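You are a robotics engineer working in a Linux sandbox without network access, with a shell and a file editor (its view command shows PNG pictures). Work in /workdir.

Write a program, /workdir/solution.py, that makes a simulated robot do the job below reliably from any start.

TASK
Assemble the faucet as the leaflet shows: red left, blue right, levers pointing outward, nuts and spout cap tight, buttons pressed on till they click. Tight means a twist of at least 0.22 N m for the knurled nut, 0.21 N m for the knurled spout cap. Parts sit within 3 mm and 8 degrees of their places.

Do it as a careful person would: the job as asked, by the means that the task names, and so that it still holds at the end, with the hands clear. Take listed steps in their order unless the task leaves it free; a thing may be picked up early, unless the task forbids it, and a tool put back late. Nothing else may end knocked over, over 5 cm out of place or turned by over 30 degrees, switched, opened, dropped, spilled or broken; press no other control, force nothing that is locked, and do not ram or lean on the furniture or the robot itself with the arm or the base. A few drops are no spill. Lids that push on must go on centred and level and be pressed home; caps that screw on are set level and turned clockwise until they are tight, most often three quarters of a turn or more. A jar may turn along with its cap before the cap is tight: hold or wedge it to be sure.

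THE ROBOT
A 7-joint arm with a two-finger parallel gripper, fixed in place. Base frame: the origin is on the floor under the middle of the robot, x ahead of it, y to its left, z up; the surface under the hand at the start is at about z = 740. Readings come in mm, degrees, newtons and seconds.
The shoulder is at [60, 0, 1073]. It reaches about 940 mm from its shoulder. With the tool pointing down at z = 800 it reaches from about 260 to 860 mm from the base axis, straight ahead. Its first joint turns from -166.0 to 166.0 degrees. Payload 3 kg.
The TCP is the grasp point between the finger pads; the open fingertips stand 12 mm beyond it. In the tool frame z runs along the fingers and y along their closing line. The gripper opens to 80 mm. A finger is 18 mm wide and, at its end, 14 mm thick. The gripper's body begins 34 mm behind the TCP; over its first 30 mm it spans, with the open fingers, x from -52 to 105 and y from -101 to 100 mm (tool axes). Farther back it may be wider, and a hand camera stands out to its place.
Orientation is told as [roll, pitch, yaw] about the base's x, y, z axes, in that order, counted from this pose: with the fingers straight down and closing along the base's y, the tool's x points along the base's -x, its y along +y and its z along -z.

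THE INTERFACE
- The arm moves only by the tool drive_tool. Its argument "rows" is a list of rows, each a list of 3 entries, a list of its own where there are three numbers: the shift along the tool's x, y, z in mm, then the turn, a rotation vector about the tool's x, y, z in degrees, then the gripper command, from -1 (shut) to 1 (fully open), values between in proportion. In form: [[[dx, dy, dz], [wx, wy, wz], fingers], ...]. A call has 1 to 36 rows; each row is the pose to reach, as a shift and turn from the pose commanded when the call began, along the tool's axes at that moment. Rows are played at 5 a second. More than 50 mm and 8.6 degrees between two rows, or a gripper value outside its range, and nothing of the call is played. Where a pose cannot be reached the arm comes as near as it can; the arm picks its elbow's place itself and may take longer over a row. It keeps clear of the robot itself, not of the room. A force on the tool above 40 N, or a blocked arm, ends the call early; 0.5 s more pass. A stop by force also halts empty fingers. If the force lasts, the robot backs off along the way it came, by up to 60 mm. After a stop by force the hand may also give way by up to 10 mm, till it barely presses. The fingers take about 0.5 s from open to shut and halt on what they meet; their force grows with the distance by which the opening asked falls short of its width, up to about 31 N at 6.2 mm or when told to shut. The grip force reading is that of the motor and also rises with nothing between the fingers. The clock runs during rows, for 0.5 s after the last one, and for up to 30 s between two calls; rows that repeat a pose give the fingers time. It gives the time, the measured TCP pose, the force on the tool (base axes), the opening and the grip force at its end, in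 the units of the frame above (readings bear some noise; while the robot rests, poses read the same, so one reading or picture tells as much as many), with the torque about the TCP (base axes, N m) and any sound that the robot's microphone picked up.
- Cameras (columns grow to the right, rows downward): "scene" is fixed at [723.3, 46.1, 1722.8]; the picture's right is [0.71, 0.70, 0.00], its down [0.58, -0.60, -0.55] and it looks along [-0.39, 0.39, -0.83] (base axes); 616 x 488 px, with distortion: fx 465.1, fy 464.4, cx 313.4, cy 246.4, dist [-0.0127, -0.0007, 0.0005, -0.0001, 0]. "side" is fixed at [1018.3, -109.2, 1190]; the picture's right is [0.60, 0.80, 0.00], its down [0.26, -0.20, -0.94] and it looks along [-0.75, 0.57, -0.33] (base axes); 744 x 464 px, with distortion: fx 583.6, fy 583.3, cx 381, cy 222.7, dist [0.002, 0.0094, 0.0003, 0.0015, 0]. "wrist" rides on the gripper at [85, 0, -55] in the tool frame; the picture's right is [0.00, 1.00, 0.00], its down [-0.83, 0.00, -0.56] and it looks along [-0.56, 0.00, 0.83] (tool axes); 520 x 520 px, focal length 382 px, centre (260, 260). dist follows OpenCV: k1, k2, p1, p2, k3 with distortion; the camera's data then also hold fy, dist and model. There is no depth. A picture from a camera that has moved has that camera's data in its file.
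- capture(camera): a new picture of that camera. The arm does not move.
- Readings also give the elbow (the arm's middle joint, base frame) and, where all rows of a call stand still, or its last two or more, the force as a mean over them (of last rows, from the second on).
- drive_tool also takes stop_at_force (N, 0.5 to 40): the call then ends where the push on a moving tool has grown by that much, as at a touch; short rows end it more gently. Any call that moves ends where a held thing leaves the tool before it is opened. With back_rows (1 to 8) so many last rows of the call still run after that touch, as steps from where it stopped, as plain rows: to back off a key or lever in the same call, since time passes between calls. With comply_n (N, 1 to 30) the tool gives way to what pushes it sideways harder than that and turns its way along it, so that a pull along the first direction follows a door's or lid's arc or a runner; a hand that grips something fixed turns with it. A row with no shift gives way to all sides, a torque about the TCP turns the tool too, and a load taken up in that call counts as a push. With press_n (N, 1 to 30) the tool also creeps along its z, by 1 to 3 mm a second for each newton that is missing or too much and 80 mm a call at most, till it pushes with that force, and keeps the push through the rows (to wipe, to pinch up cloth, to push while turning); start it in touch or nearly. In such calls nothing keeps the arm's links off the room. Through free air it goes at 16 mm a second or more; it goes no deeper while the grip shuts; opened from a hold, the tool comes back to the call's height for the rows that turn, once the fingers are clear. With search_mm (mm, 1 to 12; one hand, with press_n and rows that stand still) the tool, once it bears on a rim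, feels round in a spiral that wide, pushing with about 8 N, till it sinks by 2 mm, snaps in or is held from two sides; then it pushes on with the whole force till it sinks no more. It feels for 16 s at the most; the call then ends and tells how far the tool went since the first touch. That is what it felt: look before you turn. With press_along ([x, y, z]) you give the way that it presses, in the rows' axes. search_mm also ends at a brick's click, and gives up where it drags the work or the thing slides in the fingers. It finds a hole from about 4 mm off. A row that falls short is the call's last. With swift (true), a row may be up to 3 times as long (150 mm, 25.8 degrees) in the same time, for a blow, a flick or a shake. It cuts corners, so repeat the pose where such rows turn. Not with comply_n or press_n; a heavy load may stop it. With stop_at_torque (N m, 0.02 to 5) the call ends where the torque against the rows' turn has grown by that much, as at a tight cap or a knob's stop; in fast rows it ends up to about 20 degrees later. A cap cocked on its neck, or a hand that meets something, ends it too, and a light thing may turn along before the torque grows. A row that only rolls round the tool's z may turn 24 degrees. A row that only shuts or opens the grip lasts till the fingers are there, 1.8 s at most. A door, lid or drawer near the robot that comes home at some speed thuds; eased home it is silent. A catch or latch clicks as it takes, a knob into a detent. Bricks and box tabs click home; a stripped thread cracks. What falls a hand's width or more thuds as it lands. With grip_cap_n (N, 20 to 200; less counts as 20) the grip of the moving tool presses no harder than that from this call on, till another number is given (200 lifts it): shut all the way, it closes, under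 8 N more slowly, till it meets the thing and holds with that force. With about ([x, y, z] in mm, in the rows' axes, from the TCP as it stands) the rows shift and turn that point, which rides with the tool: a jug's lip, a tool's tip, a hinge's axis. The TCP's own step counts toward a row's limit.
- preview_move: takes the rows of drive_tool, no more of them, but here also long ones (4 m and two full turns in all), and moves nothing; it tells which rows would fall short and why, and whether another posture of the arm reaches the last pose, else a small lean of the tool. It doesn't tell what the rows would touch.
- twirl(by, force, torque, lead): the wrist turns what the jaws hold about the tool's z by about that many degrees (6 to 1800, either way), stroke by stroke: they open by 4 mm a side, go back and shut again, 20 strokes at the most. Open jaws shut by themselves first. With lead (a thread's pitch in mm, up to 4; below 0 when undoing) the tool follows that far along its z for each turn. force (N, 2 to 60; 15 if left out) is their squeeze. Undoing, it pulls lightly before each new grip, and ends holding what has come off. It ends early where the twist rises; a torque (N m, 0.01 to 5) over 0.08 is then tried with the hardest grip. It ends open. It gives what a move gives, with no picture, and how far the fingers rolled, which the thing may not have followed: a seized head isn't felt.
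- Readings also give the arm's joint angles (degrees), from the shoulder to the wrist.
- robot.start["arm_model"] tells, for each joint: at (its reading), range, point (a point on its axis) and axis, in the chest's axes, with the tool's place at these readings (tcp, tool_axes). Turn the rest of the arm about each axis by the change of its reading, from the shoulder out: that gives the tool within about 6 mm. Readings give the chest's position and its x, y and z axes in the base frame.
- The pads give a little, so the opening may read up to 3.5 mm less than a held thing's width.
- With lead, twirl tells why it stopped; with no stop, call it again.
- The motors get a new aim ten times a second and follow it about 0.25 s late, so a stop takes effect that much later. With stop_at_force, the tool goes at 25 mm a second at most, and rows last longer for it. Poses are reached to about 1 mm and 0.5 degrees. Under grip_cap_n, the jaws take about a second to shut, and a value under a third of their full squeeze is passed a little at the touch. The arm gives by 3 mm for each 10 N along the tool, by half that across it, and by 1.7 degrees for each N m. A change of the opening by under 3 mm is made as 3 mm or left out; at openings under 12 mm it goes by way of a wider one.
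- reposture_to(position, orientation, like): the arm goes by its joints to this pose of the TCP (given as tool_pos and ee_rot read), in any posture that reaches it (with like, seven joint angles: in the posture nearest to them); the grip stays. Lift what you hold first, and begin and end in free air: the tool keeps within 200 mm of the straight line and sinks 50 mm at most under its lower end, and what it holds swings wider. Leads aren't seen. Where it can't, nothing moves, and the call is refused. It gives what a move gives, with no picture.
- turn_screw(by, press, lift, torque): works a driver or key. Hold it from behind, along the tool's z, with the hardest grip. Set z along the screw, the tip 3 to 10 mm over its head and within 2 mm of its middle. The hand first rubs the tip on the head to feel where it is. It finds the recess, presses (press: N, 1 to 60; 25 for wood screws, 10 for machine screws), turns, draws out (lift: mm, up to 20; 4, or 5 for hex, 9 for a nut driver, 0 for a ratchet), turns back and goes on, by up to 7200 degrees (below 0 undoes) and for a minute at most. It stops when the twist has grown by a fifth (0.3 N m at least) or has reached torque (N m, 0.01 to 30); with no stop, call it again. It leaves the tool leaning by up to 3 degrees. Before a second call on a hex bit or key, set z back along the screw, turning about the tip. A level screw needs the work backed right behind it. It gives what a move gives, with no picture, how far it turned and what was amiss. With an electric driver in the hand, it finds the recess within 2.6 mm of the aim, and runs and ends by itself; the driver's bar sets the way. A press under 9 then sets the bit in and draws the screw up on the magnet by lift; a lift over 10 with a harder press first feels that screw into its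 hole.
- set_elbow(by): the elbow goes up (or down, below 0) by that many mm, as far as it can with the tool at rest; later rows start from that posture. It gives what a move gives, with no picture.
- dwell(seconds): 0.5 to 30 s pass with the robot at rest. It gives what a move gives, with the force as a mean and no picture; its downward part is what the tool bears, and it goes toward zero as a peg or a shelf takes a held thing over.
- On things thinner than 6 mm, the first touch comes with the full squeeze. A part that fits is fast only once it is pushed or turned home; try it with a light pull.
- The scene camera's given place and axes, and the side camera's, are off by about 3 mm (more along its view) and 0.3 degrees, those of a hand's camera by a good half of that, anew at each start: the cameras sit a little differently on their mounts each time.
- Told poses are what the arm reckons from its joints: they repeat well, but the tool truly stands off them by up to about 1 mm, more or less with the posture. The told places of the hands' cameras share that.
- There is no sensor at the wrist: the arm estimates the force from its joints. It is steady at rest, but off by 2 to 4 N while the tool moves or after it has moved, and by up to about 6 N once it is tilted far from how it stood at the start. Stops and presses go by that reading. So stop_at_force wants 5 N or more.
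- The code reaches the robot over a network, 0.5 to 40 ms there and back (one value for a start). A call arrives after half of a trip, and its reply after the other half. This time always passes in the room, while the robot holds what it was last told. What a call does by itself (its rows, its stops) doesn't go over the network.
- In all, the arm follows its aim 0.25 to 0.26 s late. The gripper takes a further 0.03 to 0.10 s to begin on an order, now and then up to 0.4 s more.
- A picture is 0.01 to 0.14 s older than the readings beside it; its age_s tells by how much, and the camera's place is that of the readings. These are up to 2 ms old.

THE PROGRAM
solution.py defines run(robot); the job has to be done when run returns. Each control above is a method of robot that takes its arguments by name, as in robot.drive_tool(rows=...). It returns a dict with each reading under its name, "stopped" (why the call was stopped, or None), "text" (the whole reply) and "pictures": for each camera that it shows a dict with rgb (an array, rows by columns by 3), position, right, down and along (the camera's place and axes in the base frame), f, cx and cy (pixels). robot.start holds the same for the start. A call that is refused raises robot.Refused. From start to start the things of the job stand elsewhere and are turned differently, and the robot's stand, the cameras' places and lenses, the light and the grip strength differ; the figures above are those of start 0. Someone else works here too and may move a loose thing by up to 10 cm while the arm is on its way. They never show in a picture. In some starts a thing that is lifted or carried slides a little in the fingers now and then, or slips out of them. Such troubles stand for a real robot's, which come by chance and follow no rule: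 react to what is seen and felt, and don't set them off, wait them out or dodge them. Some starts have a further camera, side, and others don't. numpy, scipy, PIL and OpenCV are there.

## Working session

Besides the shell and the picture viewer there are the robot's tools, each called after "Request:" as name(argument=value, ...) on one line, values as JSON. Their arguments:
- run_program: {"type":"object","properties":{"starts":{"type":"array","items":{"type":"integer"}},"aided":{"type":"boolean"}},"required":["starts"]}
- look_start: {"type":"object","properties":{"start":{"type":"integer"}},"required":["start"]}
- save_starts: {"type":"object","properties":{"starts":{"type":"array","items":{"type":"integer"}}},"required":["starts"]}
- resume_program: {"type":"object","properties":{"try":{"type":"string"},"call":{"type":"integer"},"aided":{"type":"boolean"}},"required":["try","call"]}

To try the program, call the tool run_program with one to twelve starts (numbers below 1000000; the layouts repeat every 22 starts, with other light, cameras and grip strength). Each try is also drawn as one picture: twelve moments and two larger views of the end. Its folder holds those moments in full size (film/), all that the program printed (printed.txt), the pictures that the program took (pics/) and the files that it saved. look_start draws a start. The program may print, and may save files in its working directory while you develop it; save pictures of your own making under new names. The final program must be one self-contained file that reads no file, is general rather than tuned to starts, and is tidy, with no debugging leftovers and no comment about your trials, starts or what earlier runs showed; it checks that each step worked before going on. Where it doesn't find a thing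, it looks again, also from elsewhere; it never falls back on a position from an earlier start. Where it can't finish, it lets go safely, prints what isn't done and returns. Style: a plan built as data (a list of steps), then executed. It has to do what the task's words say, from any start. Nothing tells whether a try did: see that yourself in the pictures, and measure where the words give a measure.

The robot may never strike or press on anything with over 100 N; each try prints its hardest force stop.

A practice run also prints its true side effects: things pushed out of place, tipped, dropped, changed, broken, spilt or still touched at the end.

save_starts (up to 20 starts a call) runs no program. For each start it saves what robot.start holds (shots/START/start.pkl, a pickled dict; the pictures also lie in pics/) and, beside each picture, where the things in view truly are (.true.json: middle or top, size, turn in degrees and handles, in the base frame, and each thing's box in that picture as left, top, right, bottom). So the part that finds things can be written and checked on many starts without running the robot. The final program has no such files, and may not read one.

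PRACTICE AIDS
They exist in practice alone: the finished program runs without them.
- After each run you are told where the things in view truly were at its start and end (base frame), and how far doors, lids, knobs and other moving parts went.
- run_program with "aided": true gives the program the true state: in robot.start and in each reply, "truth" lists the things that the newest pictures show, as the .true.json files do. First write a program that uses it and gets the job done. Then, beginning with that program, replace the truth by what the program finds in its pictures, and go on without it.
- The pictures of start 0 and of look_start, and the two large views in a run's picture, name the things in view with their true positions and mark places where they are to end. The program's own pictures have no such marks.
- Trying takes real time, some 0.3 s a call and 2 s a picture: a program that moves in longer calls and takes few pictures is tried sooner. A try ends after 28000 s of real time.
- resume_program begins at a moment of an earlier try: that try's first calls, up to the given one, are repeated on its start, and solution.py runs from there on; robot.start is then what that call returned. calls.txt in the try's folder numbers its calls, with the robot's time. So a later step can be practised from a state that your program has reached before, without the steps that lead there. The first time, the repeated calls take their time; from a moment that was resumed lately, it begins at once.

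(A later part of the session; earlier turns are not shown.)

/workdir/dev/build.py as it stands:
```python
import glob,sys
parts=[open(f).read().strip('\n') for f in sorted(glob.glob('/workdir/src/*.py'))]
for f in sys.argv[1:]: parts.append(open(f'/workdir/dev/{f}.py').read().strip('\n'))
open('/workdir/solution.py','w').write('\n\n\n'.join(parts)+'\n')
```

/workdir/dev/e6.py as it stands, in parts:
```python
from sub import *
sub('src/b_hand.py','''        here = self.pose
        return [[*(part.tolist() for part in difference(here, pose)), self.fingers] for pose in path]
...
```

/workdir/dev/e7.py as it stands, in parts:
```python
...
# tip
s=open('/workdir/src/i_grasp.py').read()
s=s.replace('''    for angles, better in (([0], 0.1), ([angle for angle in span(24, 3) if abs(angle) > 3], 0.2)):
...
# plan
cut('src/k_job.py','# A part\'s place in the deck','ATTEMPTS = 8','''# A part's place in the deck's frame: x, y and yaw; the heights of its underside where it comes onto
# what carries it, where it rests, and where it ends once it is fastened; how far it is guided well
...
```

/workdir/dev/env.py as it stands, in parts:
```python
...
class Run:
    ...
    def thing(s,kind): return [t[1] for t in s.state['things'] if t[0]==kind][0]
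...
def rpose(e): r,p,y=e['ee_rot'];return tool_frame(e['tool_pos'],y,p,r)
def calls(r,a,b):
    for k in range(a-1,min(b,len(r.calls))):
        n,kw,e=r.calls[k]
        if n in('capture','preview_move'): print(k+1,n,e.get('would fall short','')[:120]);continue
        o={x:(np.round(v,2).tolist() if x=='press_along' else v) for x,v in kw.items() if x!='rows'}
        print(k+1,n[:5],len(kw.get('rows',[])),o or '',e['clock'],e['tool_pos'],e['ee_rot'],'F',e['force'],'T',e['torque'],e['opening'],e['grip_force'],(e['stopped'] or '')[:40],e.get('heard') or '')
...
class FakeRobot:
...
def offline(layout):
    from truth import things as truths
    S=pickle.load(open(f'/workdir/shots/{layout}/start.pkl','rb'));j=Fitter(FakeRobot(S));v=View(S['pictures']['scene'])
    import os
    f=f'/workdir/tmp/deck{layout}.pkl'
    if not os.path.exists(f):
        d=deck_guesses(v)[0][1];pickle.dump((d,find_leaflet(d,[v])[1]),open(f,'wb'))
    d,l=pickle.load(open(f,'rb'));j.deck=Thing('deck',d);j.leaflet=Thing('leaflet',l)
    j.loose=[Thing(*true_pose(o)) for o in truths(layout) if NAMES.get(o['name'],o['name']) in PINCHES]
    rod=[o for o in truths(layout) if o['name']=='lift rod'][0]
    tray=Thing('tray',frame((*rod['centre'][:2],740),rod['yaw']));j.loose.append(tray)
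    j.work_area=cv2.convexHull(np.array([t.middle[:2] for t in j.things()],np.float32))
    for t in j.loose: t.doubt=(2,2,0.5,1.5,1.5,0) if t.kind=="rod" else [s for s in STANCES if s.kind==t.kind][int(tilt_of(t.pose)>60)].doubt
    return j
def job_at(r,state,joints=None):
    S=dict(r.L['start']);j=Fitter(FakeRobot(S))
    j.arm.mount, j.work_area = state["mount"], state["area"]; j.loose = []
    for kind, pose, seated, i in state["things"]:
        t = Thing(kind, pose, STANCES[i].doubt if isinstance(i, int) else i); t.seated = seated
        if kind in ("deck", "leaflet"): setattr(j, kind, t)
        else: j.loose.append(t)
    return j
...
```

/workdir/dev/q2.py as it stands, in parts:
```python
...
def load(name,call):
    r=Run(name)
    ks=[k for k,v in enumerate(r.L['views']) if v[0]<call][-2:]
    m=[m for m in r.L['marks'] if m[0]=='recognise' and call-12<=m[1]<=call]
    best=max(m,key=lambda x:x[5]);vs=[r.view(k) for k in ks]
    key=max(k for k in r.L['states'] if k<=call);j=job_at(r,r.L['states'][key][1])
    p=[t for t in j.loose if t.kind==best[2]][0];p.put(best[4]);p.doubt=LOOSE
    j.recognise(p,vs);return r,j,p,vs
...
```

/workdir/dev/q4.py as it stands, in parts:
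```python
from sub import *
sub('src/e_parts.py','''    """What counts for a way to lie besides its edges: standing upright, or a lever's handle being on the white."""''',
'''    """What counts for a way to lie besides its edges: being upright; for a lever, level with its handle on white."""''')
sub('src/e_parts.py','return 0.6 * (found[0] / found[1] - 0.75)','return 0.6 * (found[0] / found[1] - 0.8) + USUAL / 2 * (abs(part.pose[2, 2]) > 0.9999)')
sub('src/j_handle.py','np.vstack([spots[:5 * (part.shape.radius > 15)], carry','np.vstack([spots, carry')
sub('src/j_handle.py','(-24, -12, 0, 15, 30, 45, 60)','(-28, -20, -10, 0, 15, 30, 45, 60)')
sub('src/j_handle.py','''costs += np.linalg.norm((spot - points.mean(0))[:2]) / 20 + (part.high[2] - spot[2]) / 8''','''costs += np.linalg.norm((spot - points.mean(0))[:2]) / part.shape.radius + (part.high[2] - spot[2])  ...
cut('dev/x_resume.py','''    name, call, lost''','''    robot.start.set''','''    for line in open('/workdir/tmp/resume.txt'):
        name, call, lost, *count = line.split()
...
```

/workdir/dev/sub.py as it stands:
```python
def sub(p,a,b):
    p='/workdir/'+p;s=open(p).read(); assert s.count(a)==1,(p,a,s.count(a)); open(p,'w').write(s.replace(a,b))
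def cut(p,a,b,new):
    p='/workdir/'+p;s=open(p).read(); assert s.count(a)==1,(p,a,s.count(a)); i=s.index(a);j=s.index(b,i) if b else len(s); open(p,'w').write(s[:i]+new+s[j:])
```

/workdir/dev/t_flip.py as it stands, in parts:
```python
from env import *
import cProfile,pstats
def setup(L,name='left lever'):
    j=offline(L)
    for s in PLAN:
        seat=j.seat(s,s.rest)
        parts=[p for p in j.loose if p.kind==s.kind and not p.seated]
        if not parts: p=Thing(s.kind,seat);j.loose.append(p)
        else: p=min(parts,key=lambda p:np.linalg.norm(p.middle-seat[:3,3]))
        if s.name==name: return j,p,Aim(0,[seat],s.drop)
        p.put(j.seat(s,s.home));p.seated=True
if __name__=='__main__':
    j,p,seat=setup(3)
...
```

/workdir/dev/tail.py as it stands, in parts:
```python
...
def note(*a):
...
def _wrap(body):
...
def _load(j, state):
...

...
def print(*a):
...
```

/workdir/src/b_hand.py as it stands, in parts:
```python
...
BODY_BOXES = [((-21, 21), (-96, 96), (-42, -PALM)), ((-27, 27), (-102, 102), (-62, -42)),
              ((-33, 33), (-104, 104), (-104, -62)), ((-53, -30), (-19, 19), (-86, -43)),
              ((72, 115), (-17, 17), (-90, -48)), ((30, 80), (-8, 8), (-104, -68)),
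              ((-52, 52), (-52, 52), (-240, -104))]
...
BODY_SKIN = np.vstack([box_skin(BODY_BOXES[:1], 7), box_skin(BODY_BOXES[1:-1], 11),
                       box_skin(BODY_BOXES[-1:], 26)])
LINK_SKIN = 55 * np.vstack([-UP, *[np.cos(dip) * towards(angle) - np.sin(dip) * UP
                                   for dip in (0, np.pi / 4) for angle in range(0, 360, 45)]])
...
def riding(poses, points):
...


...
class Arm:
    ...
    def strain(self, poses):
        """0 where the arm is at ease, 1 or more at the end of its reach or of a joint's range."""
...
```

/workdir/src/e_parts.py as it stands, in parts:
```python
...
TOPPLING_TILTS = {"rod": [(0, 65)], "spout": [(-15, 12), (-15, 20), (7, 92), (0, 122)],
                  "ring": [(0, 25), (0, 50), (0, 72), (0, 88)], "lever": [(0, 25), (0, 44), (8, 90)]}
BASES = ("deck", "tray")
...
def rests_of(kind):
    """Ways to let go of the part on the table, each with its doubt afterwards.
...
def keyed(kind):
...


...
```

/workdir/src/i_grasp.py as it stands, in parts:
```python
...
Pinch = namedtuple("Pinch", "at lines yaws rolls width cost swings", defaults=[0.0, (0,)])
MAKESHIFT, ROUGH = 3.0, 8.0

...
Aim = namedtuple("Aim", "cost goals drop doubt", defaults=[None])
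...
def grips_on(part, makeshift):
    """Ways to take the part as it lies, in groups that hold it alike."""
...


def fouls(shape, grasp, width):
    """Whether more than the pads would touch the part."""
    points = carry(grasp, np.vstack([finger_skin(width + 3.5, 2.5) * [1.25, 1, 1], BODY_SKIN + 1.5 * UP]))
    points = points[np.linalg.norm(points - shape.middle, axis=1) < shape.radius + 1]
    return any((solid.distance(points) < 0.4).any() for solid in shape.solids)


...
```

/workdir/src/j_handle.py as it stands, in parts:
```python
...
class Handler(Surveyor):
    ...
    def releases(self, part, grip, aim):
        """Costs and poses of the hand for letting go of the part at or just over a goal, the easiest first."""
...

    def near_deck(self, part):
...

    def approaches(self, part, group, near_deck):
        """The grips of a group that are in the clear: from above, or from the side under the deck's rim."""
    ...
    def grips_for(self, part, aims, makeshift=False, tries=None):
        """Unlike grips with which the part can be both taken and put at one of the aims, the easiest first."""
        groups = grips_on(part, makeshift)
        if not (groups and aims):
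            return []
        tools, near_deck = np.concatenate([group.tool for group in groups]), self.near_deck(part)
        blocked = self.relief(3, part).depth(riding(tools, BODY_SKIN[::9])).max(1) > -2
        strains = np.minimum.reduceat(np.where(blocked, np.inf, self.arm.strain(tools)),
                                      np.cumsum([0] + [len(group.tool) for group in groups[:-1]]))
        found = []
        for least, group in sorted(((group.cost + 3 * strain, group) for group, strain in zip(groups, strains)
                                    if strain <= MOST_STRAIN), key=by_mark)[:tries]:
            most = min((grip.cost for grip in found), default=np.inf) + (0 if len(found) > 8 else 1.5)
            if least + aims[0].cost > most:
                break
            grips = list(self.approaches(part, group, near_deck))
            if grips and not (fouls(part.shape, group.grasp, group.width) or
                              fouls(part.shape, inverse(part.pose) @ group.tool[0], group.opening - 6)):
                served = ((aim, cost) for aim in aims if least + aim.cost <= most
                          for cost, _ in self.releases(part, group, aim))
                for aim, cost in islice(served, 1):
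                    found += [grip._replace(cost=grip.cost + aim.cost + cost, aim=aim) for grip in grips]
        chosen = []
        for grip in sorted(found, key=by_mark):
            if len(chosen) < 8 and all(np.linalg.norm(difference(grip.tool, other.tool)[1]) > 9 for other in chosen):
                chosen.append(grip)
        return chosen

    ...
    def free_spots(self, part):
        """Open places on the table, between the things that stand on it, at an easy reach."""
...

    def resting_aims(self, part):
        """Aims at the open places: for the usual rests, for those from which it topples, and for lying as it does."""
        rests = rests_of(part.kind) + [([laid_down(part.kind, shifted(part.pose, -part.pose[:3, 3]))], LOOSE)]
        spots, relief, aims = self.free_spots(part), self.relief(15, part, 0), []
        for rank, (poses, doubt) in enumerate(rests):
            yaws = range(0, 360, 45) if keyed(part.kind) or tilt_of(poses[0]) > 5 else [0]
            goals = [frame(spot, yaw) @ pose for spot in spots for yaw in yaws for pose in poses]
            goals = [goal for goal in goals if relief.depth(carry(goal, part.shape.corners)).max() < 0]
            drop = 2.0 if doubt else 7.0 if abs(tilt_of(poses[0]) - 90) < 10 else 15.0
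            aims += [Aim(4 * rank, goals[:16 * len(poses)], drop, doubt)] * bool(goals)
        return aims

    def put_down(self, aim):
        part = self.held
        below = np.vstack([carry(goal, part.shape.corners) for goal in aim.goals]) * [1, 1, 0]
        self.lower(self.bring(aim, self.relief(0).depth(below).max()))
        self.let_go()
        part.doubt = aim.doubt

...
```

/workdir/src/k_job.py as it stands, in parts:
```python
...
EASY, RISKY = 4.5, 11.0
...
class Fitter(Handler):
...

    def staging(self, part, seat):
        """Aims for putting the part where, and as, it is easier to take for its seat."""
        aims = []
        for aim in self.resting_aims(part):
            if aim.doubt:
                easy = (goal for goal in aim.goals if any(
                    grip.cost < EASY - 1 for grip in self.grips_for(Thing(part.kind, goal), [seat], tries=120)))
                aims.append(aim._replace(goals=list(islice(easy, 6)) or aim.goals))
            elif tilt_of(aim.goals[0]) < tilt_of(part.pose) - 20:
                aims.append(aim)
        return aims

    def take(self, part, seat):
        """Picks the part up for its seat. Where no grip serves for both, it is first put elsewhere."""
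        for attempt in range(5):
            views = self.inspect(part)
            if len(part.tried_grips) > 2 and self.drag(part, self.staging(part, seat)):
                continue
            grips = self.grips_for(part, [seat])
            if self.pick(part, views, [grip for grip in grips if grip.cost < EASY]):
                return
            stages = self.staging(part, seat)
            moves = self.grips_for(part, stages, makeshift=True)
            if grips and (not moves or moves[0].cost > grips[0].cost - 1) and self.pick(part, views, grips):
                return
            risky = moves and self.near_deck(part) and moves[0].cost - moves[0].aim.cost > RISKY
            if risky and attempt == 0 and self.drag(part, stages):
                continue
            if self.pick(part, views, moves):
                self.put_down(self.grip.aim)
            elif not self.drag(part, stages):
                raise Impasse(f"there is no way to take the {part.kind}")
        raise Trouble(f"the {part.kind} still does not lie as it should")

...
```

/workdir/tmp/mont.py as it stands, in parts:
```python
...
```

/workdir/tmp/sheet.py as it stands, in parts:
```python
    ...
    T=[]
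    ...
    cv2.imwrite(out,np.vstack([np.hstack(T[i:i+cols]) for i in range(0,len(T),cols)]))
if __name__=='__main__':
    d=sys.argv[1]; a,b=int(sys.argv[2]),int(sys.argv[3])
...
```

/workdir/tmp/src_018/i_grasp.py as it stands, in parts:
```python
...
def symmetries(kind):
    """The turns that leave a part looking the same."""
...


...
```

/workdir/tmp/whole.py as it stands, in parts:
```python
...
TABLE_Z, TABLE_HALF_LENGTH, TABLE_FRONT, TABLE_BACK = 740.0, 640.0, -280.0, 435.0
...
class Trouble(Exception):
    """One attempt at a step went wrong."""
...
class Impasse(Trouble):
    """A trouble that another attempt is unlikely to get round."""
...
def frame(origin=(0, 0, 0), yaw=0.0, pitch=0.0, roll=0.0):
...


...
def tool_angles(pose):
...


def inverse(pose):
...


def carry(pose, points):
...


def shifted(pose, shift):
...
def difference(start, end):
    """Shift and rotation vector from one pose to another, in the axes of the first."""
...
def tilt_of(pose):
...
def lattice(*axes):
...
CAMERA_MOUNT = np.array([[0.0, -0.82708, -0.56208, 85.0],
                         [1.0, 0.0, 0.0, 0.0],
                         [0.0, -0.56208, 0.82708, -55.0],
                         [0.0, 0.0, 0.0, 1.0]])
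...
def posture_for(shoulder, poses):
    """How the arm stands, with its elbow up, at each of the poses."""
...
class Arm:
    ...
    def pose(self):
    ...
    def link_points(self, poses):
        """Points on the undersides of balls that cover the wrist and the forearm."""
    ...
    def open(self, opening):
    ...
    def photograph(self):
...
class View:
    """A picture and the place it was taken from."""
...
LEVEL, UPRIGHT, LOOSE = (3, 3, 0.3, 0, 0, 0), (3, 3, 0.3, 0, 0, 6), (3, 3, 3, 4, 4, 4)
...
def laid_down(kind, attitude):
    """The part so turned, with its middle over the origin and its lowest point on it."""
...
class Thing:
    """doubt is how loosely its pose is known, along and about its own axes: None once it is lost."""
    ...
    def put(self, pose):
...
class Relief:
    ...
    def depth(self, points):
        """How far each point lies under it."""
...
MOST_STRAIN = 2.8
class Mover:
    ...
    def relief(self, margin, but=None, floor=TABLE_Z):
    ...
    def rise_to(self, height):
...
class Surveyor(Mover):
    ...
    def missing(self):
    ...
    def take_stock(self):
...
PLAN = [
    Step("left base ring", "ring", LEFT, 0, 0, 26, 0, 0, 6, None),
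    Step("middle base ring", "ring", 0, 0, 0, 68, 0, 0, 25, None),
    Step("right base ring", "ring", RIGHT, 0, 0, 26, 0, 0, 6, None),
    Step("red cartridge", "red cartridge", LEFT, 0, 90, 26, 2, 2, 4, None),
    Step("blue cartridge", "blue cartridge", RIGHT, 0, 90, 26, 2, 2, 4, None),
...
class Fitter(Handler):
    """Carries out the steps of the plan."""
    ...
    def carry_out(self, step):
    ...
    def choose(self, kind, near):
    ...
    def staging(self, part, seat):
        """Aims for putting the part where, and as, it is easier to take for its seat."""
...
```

```bash
cd /workdir/dev; cat > ../tmp/e2.py <<'EOF'
from sub import *
sub('src/b_hand.py','''LINK_SKIN =''','''BODY_CORNERS = np.vstack([lattice(*box) for box in BODY_BOXES])
LINK_SKIN =''')
sub('src/i_grasp.py','''def fouls(shape''','''def suited(kind, grasps, aim):
    """For each grasp, whether the hand would point down and stay over the table at one of the aim's goals."""
    rows = np.unique(np.concatenate([(goal @ symmetries(kind))[:, 2] for goal in aim.goals]).round(3), axis=0)
    ups = (rows @ grasps).astype(np.float32)
    lowest = (ups[..., :3] @ BODY_CORNERS.T).min(-1) + ups[..., 3]
    return ((ups[..., 2] < -0.3) & (lowest + aim.drop > TABLE_Z + 1.9)).any(1)


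def fouls(shape''')
cut('src/j_handle.py','''        groups = grips_on(part, makeshift)
''','''        chosen = []
        for grip in sorted(found''','''        groups, near_deck, found = grips_on(part, makeshift), self.near_deck(part), []
        if not (groups and aims):
            return []
        tools, grasps = np.concatenate([group.tool for group in groups]), np.array([group.grasp for group in groups])
        blocked = self.relief(3, part).depth(riding(tools, BODY_SKIN[::9])).max(1) > -2
        strains = np.minimum.reduceat(np.where(blocked, np.inf, self.arm.strain(tools)),
                                      np.cumsum([0] + [len(group.tool) for group in groups[:-1]]))
        own = np.where(strains > MOST_STRAIN, np.inf, 3 * strains + [group.cost for group in groups])
        least = np.array([np.where(suited(part.kind, grasps, aim), own + aim.cost, np.inf) for aim in aims]).T
        for k in np.argsort(least.min(1))[:tries]:
            most = min((grip.cost for grip in found), default=1000) + (0 if len(found) > 8 else 1.5)
            if least[k].min() > most:
                break
            group = groups[k]
            grips = list(self.approaches(part, group, near_deck))
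            if grips and not (fouls(part.shape, group.grasp, group.width) or
                              fouls(part.shape, inverse(part.pose) @ group.tool[0], group.opening - 6)):
                served = ((aim, cost) for aim in compress(aims, least[k] <= most)
                          for cost, _ in self.releases(part, group, aim))
                for aim, cost in islice(served, 1):
                    found += [grip._replace(cost=grip.cost + aim.cost + cost, aim=aim) for grip in grips]
''')
EOF
PYTHONPATH=. python3 ../tmp/e2.py; cat > t_flip2.py <<'EOF'
from t_flip import *
j,p,seat=setup(3)
for yaw in range(75,435,45):
    p.put(frame((185,510,740),yaw)@laid_down('lever',frame(roll=180)));p.doubt=LOOSE
    t=time.time();g=j.grips_for(p,[seat]);t1=time.time()-t
    if yaw==75:
        t=time.time();st=j.staging(p,seat);print([(a.cost,len(a.goals)) for a in st],time.time()-t)
        G=grips_on(p,True);ok=suited('lever',np.array([g.grasp for g in G]),st[3])
        import collections;print(collections.Counter(round(g.width) for g,o in zip(G,ok) if o).most_common(8))
        S=[g for g,o in zip(G,ok) if o and g.play==4]
        print('fouls',collections.Counter((g.width,fouls(p.shape,g.grasp,g.width),fouls(p.shape,inverse(p.pose)@g.tool[0],g.opening-6),len(list(j.approaches(p,g,False)))>0,len(j.releases(p,g,st[3]))>0) for g in S))
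    t=time.time();mv=j.grips_for(p,st[:-1],True);print(yaw,len(g),round(t1,1),[(round(float(m.cost),1),m.aim.cost,round(m.width),m.play==4,tool_angles(m.tool).round().tolist()) for m in mv[:2]],round(time.time()-t,1),flush=True)
EOF
OMP_NUM_THREADS=1 timeout 200 python3 t_flip2.py | cut -c1-600
```

```text
[(0, 6), (4, 32), (8, 32), (12, 32), (16, 16)] 3.7146191596984863
[(27, 253), (72, 218)]
fouls Counter({(72, False, False, False, False): 148, (27, True, True, False, False): 96, (27, False, False, False, True): 82, (72, False, False, False, True): 70, (27, True, False, False, True): 24, (27, True, True, False, True): 18, (27, False, False, False, False): 18, (27, True, False, False, False): 14})
75 0 0.9 [(32.1, 12, 27, np.False_, [-0.0, -20.0, -0.0])] 0.3
120 0 0.0 [(28.0, 12, 27, np.False_, [45.0, -20.0, -0.0])] 0.2
165 0 0.0 [(28.2, 12, 27, np.False_, [90.0, -20.0, 0.0])] 0.2
210 0 0.0 [] 0.2
255 0 0.0 [] 0.2
300 0 0.0 [(25.2, 12, 27, np.False_, [-135.0, -20.0, 0.0])] 0.2
345 0 0.0 [(26.9, 12, 27, np.False_, [-90.0, -20.0, 0.0])] 0.2
390 0 0.1 [(29.8, 12, 27, np.False_, [-45.0, -20.0, 0.0])] 0.2
```

```bash
cd /workdir/dev; cat > ../tmp/e3.py <<'EOF'
from sub import *
sub('src/e_parts.py','''"lever": [(0, 25), (0, 44), (8, 90)]}''','''"lever": [(0, 25), (0, 44), (8, 90), (8, 104)]}''')
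cut('src/j_handle.py','''    def resting_aims(self, part):''','''    def put_down(self''','''    def resting_aims(self, part):
        """Aims at the open places: for the usual rests, for those from which it topples, and for lying as it does."""
        rests = rests_of(part.kind) + [([laid_down(part.kind, shifted(part.pose, -part.pose[:3, 3]))], LOOSE)]
        spots, relief, aims = self.free_spots(part), self.relief(15, part, 0), []
        for rank, (poses, doubt) in enumerate(rests):
            yaws = range(0, 360, 45) if keyed(part.kind) or tilt_of(poses[0]) > 5 else [0]
            goals = [frame(spot, yaw) @ pose for spot in spots for yaw in yaws for pose in poses]
            goals = [goal for goal in goals if relief.depth(carry(goal, part.shape.corners)).max() < 0]
            drop = 2.0 if doubt else 7.0 if abs(tilt_of(poses[0]) - 90) < 16 else 15.0
            cost = 4 * rank if rank < len(rests) - 1 else UNTURNED
            aims += [Aim(cost, goals[:16 * len(poses)], drop, doubt)] * bool(goals)
        return aims

''')
sub('src/i_grasp.py','MAKESHIFT, ROUGH = 3.0, 8.0','MAKESHIFT, ROUGH, UNTURNED = 3.0, 8.0, 32.0')
cut('src/k_job.py','''    def staging(self, part, seat):''','''    def take(self''','''    def staging(self, part, seat):
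        """Aims for putting the part where, and as, it is easier to take for its seat."""
        aims = []
        for aim in self.resting_aims(part):
            if aim.cost == UNTURNED:
                gaps = [np.linalg.norm(carry(goal, part.shape.middle) - part.middle) for goal in aim.goals]
                aims += [aim] * bool(min(gaps) > 40)
            elif aim.doubt:
                easy = (goal for goal in aim.goals if any(
                    grip.cost < EASY - 1 for grip in self.grips_for(Thing(part.kind, goal), [seat], tries=120)))
                aims.append(aim._replace(goals=list(islice(easy, 6)) or aim.goals))
            elif tilt_of(aim.goals[0]) < tilt_of(part.pose) - 20:
                aims.append(aim)
        return aims

''')
sub('src/k_job.py','''raise Trouble(f"the {part.kind} still does''','''raise Impasse(f"the {part.kind} still does''')
EOF
PYTHONPATH=. python3 ../tmp/e3.py; cat > t_flip2.py <<'EOF'
from t_flip import *
j,p,seat=setup(3)
print(j.free_spots(p))
for yaw in range(75,435,30):
    p.put(frame((185,510,740),yaw)@laid_down('lever',frame(roll=180)));p.doubt=LOOSE
    if yaw==75: st=j.staging(p,seat);print([(a.cost,len(a.goals)) for a in st])
    t=time.time();mv=j.grips_for(p,st,True);print(yaw,[(round(float(m.cost),1),m.aim.cost,round(m.width),m.play==4,tool_angles(m.tool).round().tolist(),carry(m.grasp,[0,0,0]).round().tolist()) for m in mv[:1]],round(time.time()-t,1),flush=True)
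EOF
OMP_NUM_THREADS=1 timeout 200 python3 t_flip2.py | cut -c1-600; cat x_resume.py; cat ../runs/030_start97/printed.txt | grep -n -i -B1 -A3 lever | cut -c1-120 | head -40; cat ../tmp/resume.txt
```

```text
[array([149.14, 511.36, 740.  ]), array([218.23, 439.06, 740.  ]), array([237.91, 527.03, 740.  ])]
[(0, 6), (4, 32), (8, 32), (12, 32), (16, 32)]
75 [(19.7, 16, 27, True, [141.0, -25.0, 0.0], [-0.0, 0.0, -5.0])] 3.8
105 [(18.4, 16, 27, True, [171.0, -25.0, -0.0], [-1.0, 3.0, -2.0])] 0.4
135 [(21.2, 16, 72, True, [-135.0, -25.0, 0.0], [22.0, 3.0, 2.0])] 0.3
165 [(21.0, 16, 72, True, [-115.0, -25.0, 0.0], [22.0, 0.0, 2.0])] 0.4
195 [(23.9, 16, 72, True, [110.0, -20.0, 0.0], [22.0, -3.0, 2.0])] 0.4
225 [(19.4, 16, 27, True, [159.0, -25.0, 0.0], [0.0, 0.0, -5.0])] 0.4
255 [(18.3, 16, 27, True, [141.0, 45.0, 0.0], [-1.0, 3.0, -2.0])] 0.4
285 [(18.3, 16, 27, True, [-141.0, -25.0, 0.0], [-1.0, -3.0, -2.0])] 0.4
315 [(19.2, 16, 27, True, [-111.0, -25.0, 0.0], [0.0, 0.0, -5.0])] 0.4
345 [(18.8, 16, 27, True, [99.0, 45.0, 0.0], [-1.0, -3.0, -2.0])] 0.5
375 [(18.8, 16, 27, True, [129.0, 45.0, 0.0], [-1.0, -3.0, -2.0])] 0.5
405 [(18.8, 16, 27, True, [159.0, 45.0, 0.0], [-1.0, -3.0, -2.0])] 0.5
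def body(robot):
    for line in open('/workdir/tmp/resume.txt'):
        name, call, lost, *count = line.split()
        old = _pickle.load(open(f'/workdir/runs/{name}/log.pkl', 'rb'))
        if np.linalg.norm(np.subtract(old['calls'][int(call) - 1][2]['tool_pos'], robot.start['tool_pos'])) < 3: break
    robot.start.setdefault('arm_model', old['start']['arm_model'])
    key = max(k for k in old['states'] if k <= int(call)); first, state = old['states'][key]; del old
    j = Fitter(robot); _load(j, state); LOG['state'] = state
    steps = PLAN[[s.name for s in PLAN].index(first):]
    j.rise_to(j.arm.pose[2, 3] + 60)
    if lost != '-':
        part = j.choose(steps[0].kind, j.seat(steps[0], 0)[:3, 3]); part.doubt = None
        part.put(shifted(part.pose, (j.arm.pose[:3, 3] - part.middle) * [1, 1, 0]))
    for step in steps[:int(count[0]) if count else None]:
        j.carry_out(step); note(step.name)
run = _wrap(body)
21-[806] found -39 -95 -48 t0 
22:[854] DROPPED lever -151 6 108
23-[895] found -306 -28 -64 t5 TRUE 2mm t180
24- [922]  it sank and bears again, or is  
25- [946]  thud
26:[946] DROPPED lever -205 107 57
27-[974] found -216 89 -63 t0 
28- [1022]  thud
29-[1022] DROPPED red button 161 -94 63
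030_start99 339 lost 1
030_start93 164 lost 1
030_start93 264 lost 1
```

```bash
cd /workdir/dev; OMP_NUM_THREADS=1 timeout 330 python3 t_chain.py 0 70 | grep -v '^$' | sed 's/ deck//; s/base //; s/ cover//; s/left //; s/right //; s/middle //' | cut -c1-120
```

```text
0 spout tilt18[202, -50, -44] r662: mv4.9>t19 OK1.3 (10s)
1 bell tilt180[-140, 35, 24] r650: mv2.0>t92>90 OK2.9 (4s)
2 spout tilt92[362, -89, -55] r679: mv4.1>t19>2 OK2.1 (10s)
3 spout tilt92[429, 26, -55] r755: mv5.3>t19>2 OK2.0 (9s)
4 lever tilt0[15, 120, -63] r758: mv4.3>t0 OK0.9 (9s)
5 lever tilt0[-235, 17, -63] r654: OK1.2 (1s)
6 nut tilt90[-30, -202, -52] r386: OK2.7 (0s)
7 lift rod tilt86[214, -27, -67] r533: mv3.4>t86 OK0.9 (2s)
8 lever tilt90[69, -43, 14] r591: mv7.4>t25>0 OK0.7 (5s)
9 nut tilt90[-259, -31, -52] r571: ok4.7 (2s)
10 red button tilt90[157, -124, -62] r438: ROUGH10.0>t44>0 OK0.5 (1s)
11 ring tilt0[-478, -176, -68] r607: OK0.6 (0s)
12 lever tilt90[-162, -91, -58] r618: ROUGH14.3>t44>0 OK0.5 (4s)
13 spout cap tilt90[96, -74, -57] r552: ROUGH13.2>t90 OK3.0 (1s)
14 ring tilt12[-237, -142, -62] r524: OK0.8 (0s)
15 spout cap tilt90[61, -81, -57] r532: ROUGH14.8>t90 OK1.8 (1s)
16 bell tilt180[-183, 118, -48] r810: mv5.3>t92>90 OK1.4 (2s)
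17 red button tilt90[186, -214, -62] r497: ok7.6 (1s)
18 spout cap tilt180[116, -44, 10] r559: mv3.0>t92>90 OK3.3 (3s)
19 bell tilt180[70, -77, -48] r578: mv4.8>t92>90 OK1.8 (3s)
20 spout cap tilt180[198, -219, -62] r485: mv2.1>t92>90 OK3.9 (1s)
21 blue cartridge tilt91[200, -100, -61] r602: ROUGH17.8>t90 OK0.8 (3s)
22 red button tilt180[9, -194, -66] r428: mv2.0>t98>90 OK3.1 (1s)
23 ring tilt90[-224, 77, -45] r719: OK3.9 (0s)
24 nut tilt180[-200, -44, -62] r617: mv2.2>t92>90 OK1.4 (2s)
25 bell tilt90[-196, 80, -48] r762: mv1.9>t25>0 OK1.0 (3s)
26 spout tilt92[296, 126, -55] r840: mv4.4>t19>2 OK1.1 (8s)
27 ring tilt90[-117, -84, -45] r521: ROUGH11.7>t50>12 OK0.7 (1s)
28 lever tilt0[-306, -34, -63] r628: OK0.8 (1s)
29 lift rod tilt86[138, 19, 5] r558: OK1.0 (0s)
30 ring tilt0[-120, -140, -68] r504: OK1.5 (0s)
31 bell tilt118[-62, -250, -48] r334: OK1.9 (0s)
32 spout cap tilt180[50, 11, 10] r543: mv3.9>t180 mv2.0>t92>90 OK3.2 (3s)
33 spout cap tilt180[146, -75, -62] r483: mv4.3>t92>90 OK3.0 (1s)
34 ring tilt0[-48, 51, 4] r739: OK0.3 (0s)
35 ring tilt180[2, 106, -68] r701: mv2.0>t180 mv2.3>t88>90 OK2.6 (5s)
36 nut tilt180[-131, -80, -62] r554: mv5.4>t92>90 ok4.8 (3s)
37 ring tilt90[-148, 1, 27] r589: OK1.6 (0s)
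38 red cartridge tilt91[97, -131, -62] r592: ok5.1 (5s)
39 lift rod tilt86[207, 53, -67] r726: ROUGH15.9>t87 OK1.9 (2s)
40 bell tilt118[-253, -72, -48] r571: OK1.5 (0s)
41 lever tilt0[-135, 52, 9] r681: OK1.3 (1s)
42 ring tilt12[-42, 15, 10] r647: mv1.7>t0 OK1.4 (3s)
43 bell tilt180[-71, 58, 24] r649: mv1.5>t92>90 OK2.3 (3s)
44 lever tilt180[-303, 102, -63] r641: mv2.5>t104>90 mv4.0>t25>0 OK0.9 (14s)
45 spout cap tilt90[214, -5, -57] r601: OK2.5 (0s)
46 bell tilt118[-99, -118, -48] r524: mv1.5>t92>90 OK1.8 (3s)
47 ring tilt90[-17, -140, -45] r503: ROUGH13.5>t25>12 OK1.8 (2s)
48 ring tilt180[-294, -177, -68] r510: mv1.8>t88>90 OK3.1 (2s)
49 ring tilt180[-97, -80, -68] r521: mv8.2>t88>90 OK1.7 (1s)
50 red button tilt90[56, -91, -62] r501: mv4.1>t90 ok5.8 (2s)
51 nut tilt90[-250, 73, -52] r672: OK1.6 (0s)
52 lift rod tilt86[19, 29, 5] r659: OK3.5 (0s)
53 red button tilt180[9, -60, -66] r533: mv8.1>t98>90 OK4.3 (1s)
54 blue cartridge tilt91[116, -64, -60] r482: ROUGH13.0>t91 mv5.2>t0 OK0.3 (4s)
55 lift rod tilt86[139, 13, 5] r567: OK0.8 (0s)
56 nut tilt90[-211, -52, -52] r670: ROUGH9.6>t25>0 OK0.7 (2s)
57 ring tilt90[-80, -45, 27] r543: OK2.3 (0s)
58 bell tilt90[-111, -96, -48] r535: mv3.9>t44>0 OK0.9 (3s)
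59 red button tilt90[-17, -116, -62] r478: ROUGH15.0>t25>0 OK0.5 (1s)
60 ring tilt180[38, -234, -68] r476: mv1.9>t88>90 mv1.6>t25>12 OK0.9 (2s)
61 nut tilt180[-335, 44, -62] r648: mv1.3>t92>90 OK1.1 (2s)
62 nut tilt90[-127, 53, 20] r652: mv4.1>t25>0 OK0.8 (2s)
63 nut tilt90[59, -44, 20] r606: mv10.1>t44>0 OK0.7 (2s)
64 bell tilt118[-183, 77, -48] r720: mv1.8>t25>0 OK0.8 (3s)
65 ring tilt0[7, -108, -68] r505: OK2.6 (0s)
66 lift rod tilt86[154, 0, 5] r670: ROUGH12.7>t86 OK2.2 (2s)
67 red button tilt180[187, -128, -66] r475: mv1.9>t98>90 ok4.5 (2s)
68 bell tilt180[-31, -150, -48] r488: mv2.6>t92>90 OK1.6 (3s)
69 ring tilt90[-135, 36, 27] r701: ROUGH13.9>t25>12 OK0.9 (2s)
```

```bash
cd /workdir/dev; sed -i 's/UNTURNED = 3.0, 8.0, 32.0/UNTURNED = 3.0, 8.0, 22.0/' ../src/i_grasp.py; cat > rebuild.py <<'EOF'
from env import *
import os
def pic(d,n,cam):
    p=json.load(open(f'{d}/pics/{n:03d}_{cam}.json'));p['rgb']=cv2.imread(f'{d}/pics/{n:03d}_{cam}.png')[...,::-1].copy();return p
def wrist(d,n,mount,opening=80):
    p=pic(d,n,'wrist');P=View(p).pose;u,_,v=np.linalg.svd(P[:3,:3]);P[:3,:3]=u@v
    return View(p,P@inverse(CAMERA_MOUNT),mount,opening)
def numbers(d,cam): return sorted(int(f.split('/')[-1].split('_')[0]) for f in glob.glob(f'{d}/pics/*_{cam}.png'))
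def rebuild(name,first):
    d=f'/workdir/runs/{name}';L=int(name.split('start')[1])%22
    S=pickle.load(open(f'/workdir/shots/{L}/start.pkl','rb'));S['pictures']={'scene':pic(d,0,'scene')}
    j=Fitter(FakeRobot(S));W=iter(numbers(d,'wrist')[1:]);C=iter(numbers(d,'scene')[1:])
    j.look=lambda *a,**k:[wrist(d,next(W),j.arm.mount)];j.arm.fixed_view=lambda:View(pic(d,next(C),'scene'))
    j.take_stock();print('missing',j.missing(),'mount',difference(CAMERA_MOUNT,j.arm.mount))
    for s in PLAN:
        if s.name==first: break
        p=j.choose(s.kind,j.seat(s,s.home)[:3,3]);p.put(j.seat(s,s.home));p.seated=True
    state=dict(mount=j.arm.mount,area=j.work_area,things=[(t.kind,t.pose,t.seated,t.doubt) for t in (j.deck,j.leaflet,*j.loose) if t])
    pickle.dump(dict(states={0:(first,state)},start={'arm_model':S['arm_model']},calls=None),open(f'/workdir/tmp/{name}.pkl','wb'))
if __name__=='__main__':
    r=Run('030_start97');i,tool,op=r.L['views'][3];p=dict(r.calls[i][2]['pic'],rgb=np.zeros((2,2,3)))
    print('told mount off nominal',difference(CAMERA_MOUNT,inverse(tool)@View(p).pose))
    rebuild(sys.argv[1],sys.argv[2])
EOF
cat > x_resume.py <<'EOF'
def body(robot):
    import os
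    for line in open('/workdir/tmp/resume.txt'):
        name, call, lost, *count = line.split()
        f = f'/workdir/runs/{name}/log.pkl'
        old = _pickle.load(open(f if os.path.exists(f) else f'/workdir/tmp/{name}.pkl', 'rb'))
        clock = float(open(f'/workdir/runs/{name}/calls.txt').readlines()[int(call) - 1].split()[1])
        if abs(clock - robot.start['clock']) < 8: break
    print(name, clock, robot.start['clock'])
    robot.start.setdefault('arm_model', old['start']['arm_model'])
    key = max(k for k in old['states'] if k <= int(call)); first, state = old['states'][key]; del old
    j = Fitter(robot); _load(j, state); LOG['state'] = state
    steps = PLAN[[s.name for s in PLAN].index(first):]
    j.rise_to(j.arm.pose[2, 3] + 60)
    if lost != '-':
        part = j.choose(steps[0].kind, j.seat(steps[0], 0)[:3, 3]); part.doubt = None
        part.put(shifted(part.pose, (j.arm.pose[:3, 3] - part.middle) * [1, 1, 0]))
    for step in steps[:int(count[0]) if count else None]:
        j.carry_out(step); note(step.name)
CAP = 330
run = _wrap(body)
EOF
OMP_NUM_THREADS=1 timeout 400 python3 rebuild.py 033_start223 "left lever"; sed -n 528,566p ../runs/033_start223/calls.txt | awk '{printf "%s:%s ",$1,substr($4,1,4)}'; echo; sed -n 852,856p ../runs/030_start97/calls.txt; python3 ../tmp/sheet.py ../runs/033_start223 560 607
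```

```text
told mount off nominal (array([-0.42, -0.84, -0.15]), array([-0.03, -0.12,  0.04]))
missing {} mount (array([ 0.62, -1.22,  1.75]), array([-0.17, -0.03, -0.07]))
528:driv 529:dwel 530:capt 531:prev 532:driv 533:driv 534:dwel 535:capt 536:driv 537:driv 538:driv 539:driv 540:driv 541:driv 542:driv 543:prev 544:driv 545:driv 546:driv 547:prev 548:driv 549:driv 550:dwel 551:capt 552:prev 553:driv 554:dwel 555:capt 556:prev 557:driv 558:dwel 559:capt 560:prev 561:driv 562:driv 563:dwel 564:capt 565:prev 566:driv 
852 1376.1 s preview_move
853 1379.4 s drive_tool
854 1380.6 s drive_tool
855 1382.0 s drive_tool
856 1382.9 s drive_tool
```

View /workdir/tmp/sheet.png

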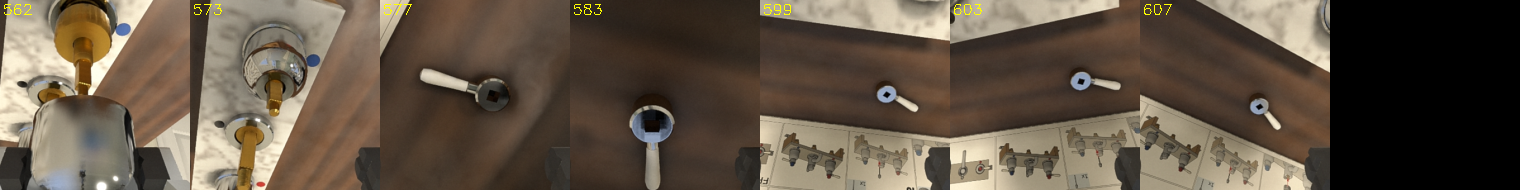

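```bash
cd /workdir/dev; python3 - <<'EOF'
from sub import *
sub('dev/x_resume.py',"""    steps = PLAN""","""    if not os.path.exists(f):
        v = j.arm.photograph(); told = inverse(v.tool) @ View(v.picture).pose
        u, _, w = np.linalg.svd(told[:3, :3]); told[:3, :3] = u @ w
        j.arm.mount = told @ inverse(CAMERA_MOUNT) @ j.arm.mount
    steps = PLAN""")
EOF
printf "033_start223 544 lost 1\n030_start97 854 lost 1\n" > ../tmp/resume.txt; cd ..; python3 dev/build.py tail x_resume
```

```text
(no output)
```

Request:
resume_program(try="033_start223", call=544, aided=true)

```text
start 223: the program ran to its end; ended at 1174 s after 212 calls; force stops 0; side effects: none; picture: runs/034_start223/film.png
truly, at the start (base frame, mm): base ring middle [224.0, 422.0, 744.0], turned -85.0 degrees; base ring middle [269.0, 500.0, 744.0], turned 133.0 degrees; base ring middle [44.0, 508.0, 744.0], turned -26.0 degrees; red cartridge middle [364.0, 418.0, 780.0], turned -139.0 degrees; bell cover middle [153.0, 765.0, 763.0], turned 158.0 degrees; lever handle middle [75.0, 643.0, 749.0], turned -6.0 degrees; blue cartridge middle [656.0, 293.0, 786.0], turned 109.0 degrees; bell cover middle [355.0, 764.0, 763.0], turned -143.0 degrees; lever handle middle [490.0, 630.0, 749.0], turned 59.0 degrees; spout middle [808.0, 169.0, 765.0], turned 85.0 degrees; lift rod middle [631.0, 329.0, 790.0], turned -42.0 degrees; knurled nut middle [138.0, 524.0, 750.0], turned 35.0 degrees; red button middle [523.0, 307.0, 746.0], turned -91.0 degrees; knurled nut middle [185.0, 614.0, 750.0], turned 145.0 degrees; blue button middle [424.0, 292.0, 746.0], turned 153.0 degrees; knurled spout cap middle [591.0, 196.0, 750.0], turned 50.0 degrees
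truly, at the end (base frame, mm): base ring middle [414.0, 485.0, 816.0], turned -172.0 degrees; base ring middle [341.0, 557.0, 816.0], turned -71.0 degrees; base ring middle [485.0, 413.0, 816.0], turned -131.0 degrees; red cartridge middle [342.0, 557.0, 854.0], turned -45.0 degrees; bell cover middle [485.0, 412.0, 844.0], turned -87.0 degrees; lever handle middle [75.0, 643.0, 749.0], turned -6.0 degrees; blue cartridge middle [486.0, 412.0, 854.0], turned 135.0 degrees; bell cover middle [342.0, 556.0, 844.0], turned -28.0 degrees; lever handle middle [326.0, 573.0, 877.0], turned 135.0 degrees; spout middle [808.0, 169.0, 765.0], turned 85.0 degrees; lift rod middle [631.0, 329.0, 790.0], turned -42.0 degrees; knurled nut middle [486.0, 412.0, 838.0], turned -100.0 degrees; red button middle [523.0, 307.0, 746.0], turned -91.0 degrees; knurled nut middle [341.0, 557.0, 838.0], turned -18.0 degrees; blue button middle [424.0, 292.0, 746.0], turned 153.0 degrees; knurled spout cap middle [591.0, 196.0, 750.0], turned 50.0 degrees
033_start223 860.9 860.9
[30] found -135 164 -62 t180 
 [42]  the arm was blocked (forearm on 
left lever: the fingers met something on their way to the lever
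[62] put  t180
[92] put  t104
[128] found -200 -174 -62 t90 
[147] put  t25
[181] found -199 -174 -63 t0 
 [205]  it sank and bears again, or is  
[212] left lever
real 223 cpu 68 calls 212 pics 36 MB 348
```

```bash
cd /workdir/dev; OMP_NUM_THREADS=1 python3 - <<'EOF'
from env import *
r=Run('034_start223')
for k in (40,41,42):
    n,kw,e=r.calls[k-1];print(k,n,len(kw.get('rows',[])),e.get('tool_pos'),e.get('ee_rot'),e.get('force'),e.get('joint angles'),e.get('elbow'),e.get('stopped'))
print(r.calls[41][2]['text'][:500])
for m in r.L['marks']:
    if m[0]=='pick': print(m[1],[(round(g[0],1),tool_angles(g[1]).round().tolist()) for g in m[3][:3]])
d=r.thing('deck');print(carry(inverse(d),r.thing('leaflet')[:3,3]), carry(inverse(d),r.calls[41][2]['tool_pos']))
j=job_at(r,r.state);T=rpose(r.calls[41][2])[None];P=posture_for(j.arm.shoulder,T);print(P.wrist,P.forearm,P.stretch,P.roll,P.bend,P.twist)
print(j.relief(22).depth(j.arm.link_points(T)).max(), j.relief(0).depth(j.arm.link_points(T)).max())
EOF
```

```text
40 drive_tool 3 [441.1, 675.8, 805.3] [0.3, 15.0, -124.5] [2.4, -0.1, 0.2] [27.9, 67.6, 47.1, 75.8, -62.5, 46.2, -145.3] [308.9, 200.0, 1141.9] None
41 drive_tool 2 [441.1, 675.8, 779.3] [-0.2, 14.8, -124.6] [-1.6, -0.3, -0.9] [28.9, 70.3, 45.8, 74.0, -62.9, 44.7, -145.5] [309.0, 205.0, 1126.1] None
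42 drive_tool 7 [442.3, 681.4, 777.5] [-0.1, 16.4, -125.3] [-0.3, -1.7, -0.4] [29.8, 70.6, 44.8, 73.3, -63.8, 43.0, -143.9] [306.9, 207.9, 1123.1] stopped in row 6: the arm was blocked (forearm on something outside); the commanded pose is now the measured one
clock: 928.4
tool_pos: [442.3, 681.4, 777.5]
ee_rot: [-0.1, 16.4, -125.3]
force: [-0.3, -1.7, -0.4]
torque: [0.13, -0.08, -0.04]
opening: 38.9
grip_force: 0.1
joint angles: [29.8, 70.6, 44.8, 73.3, -63.8, 43.0, -143.9]
elbow: [306.9, 207.9, 1123.1]
joints allow a turn about the tool's z of: [310.0, -60.0]
the forearm leant on something, up to 47 N
chest position: [-0.1, -0.1, 1073.0]
chest axes: [[1.0, 0.0, 0.0001], [0.0, 1.0, 0.0001], [-0.0001, -0.0001, 1.0]]
hardest press of base, trunk or arm
35 []
35 [(np.float64(25.1), [-124.0, 15.0, 0.0]), (np.float64(26.4), [-112.0, 15.0, 0.0]), (np.float64(27.2), [68.0, 5.0, 0.0])]
48 []
48 [(np.float64(26.4), [-165.0, 20.0, -0.0]), (np.float64(26.5), [20.0, -15.0, 0.0]), (np.float64(26.9), [-106.0, 15.0, -0.0])]
81 []
81 [(np.float64(18.9), [138.0, 45.0, -1.0]), (np.float64(19.8), [149.0, 55.0, -1.0]), (np.float64(20.3), [137.0, 55.0, -1.0])]
136 []
136 [(np.float64(8.3), [-175.0, 37.0, 0.0]), (np.float64(8.6), [-175.0, 47.0, 1.0])]
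185 [(np.float64(0.5), [98.0, 15.0, 0.0]), (np.float64(0.6), [98.0, 25.0, 0.0]), (np.float64(0.8), [98.0, 35.0, 0.0])]
[-77.09 212.42 -71.59] [-117.96  159.99  -34.09]
[[371.75 557.56 951.51]] [[ 0.34  0.61 -0.72]] [650.33] [3.46] [27.93] [-171.1]
-15.662702229148067 -44.96299519789807
```

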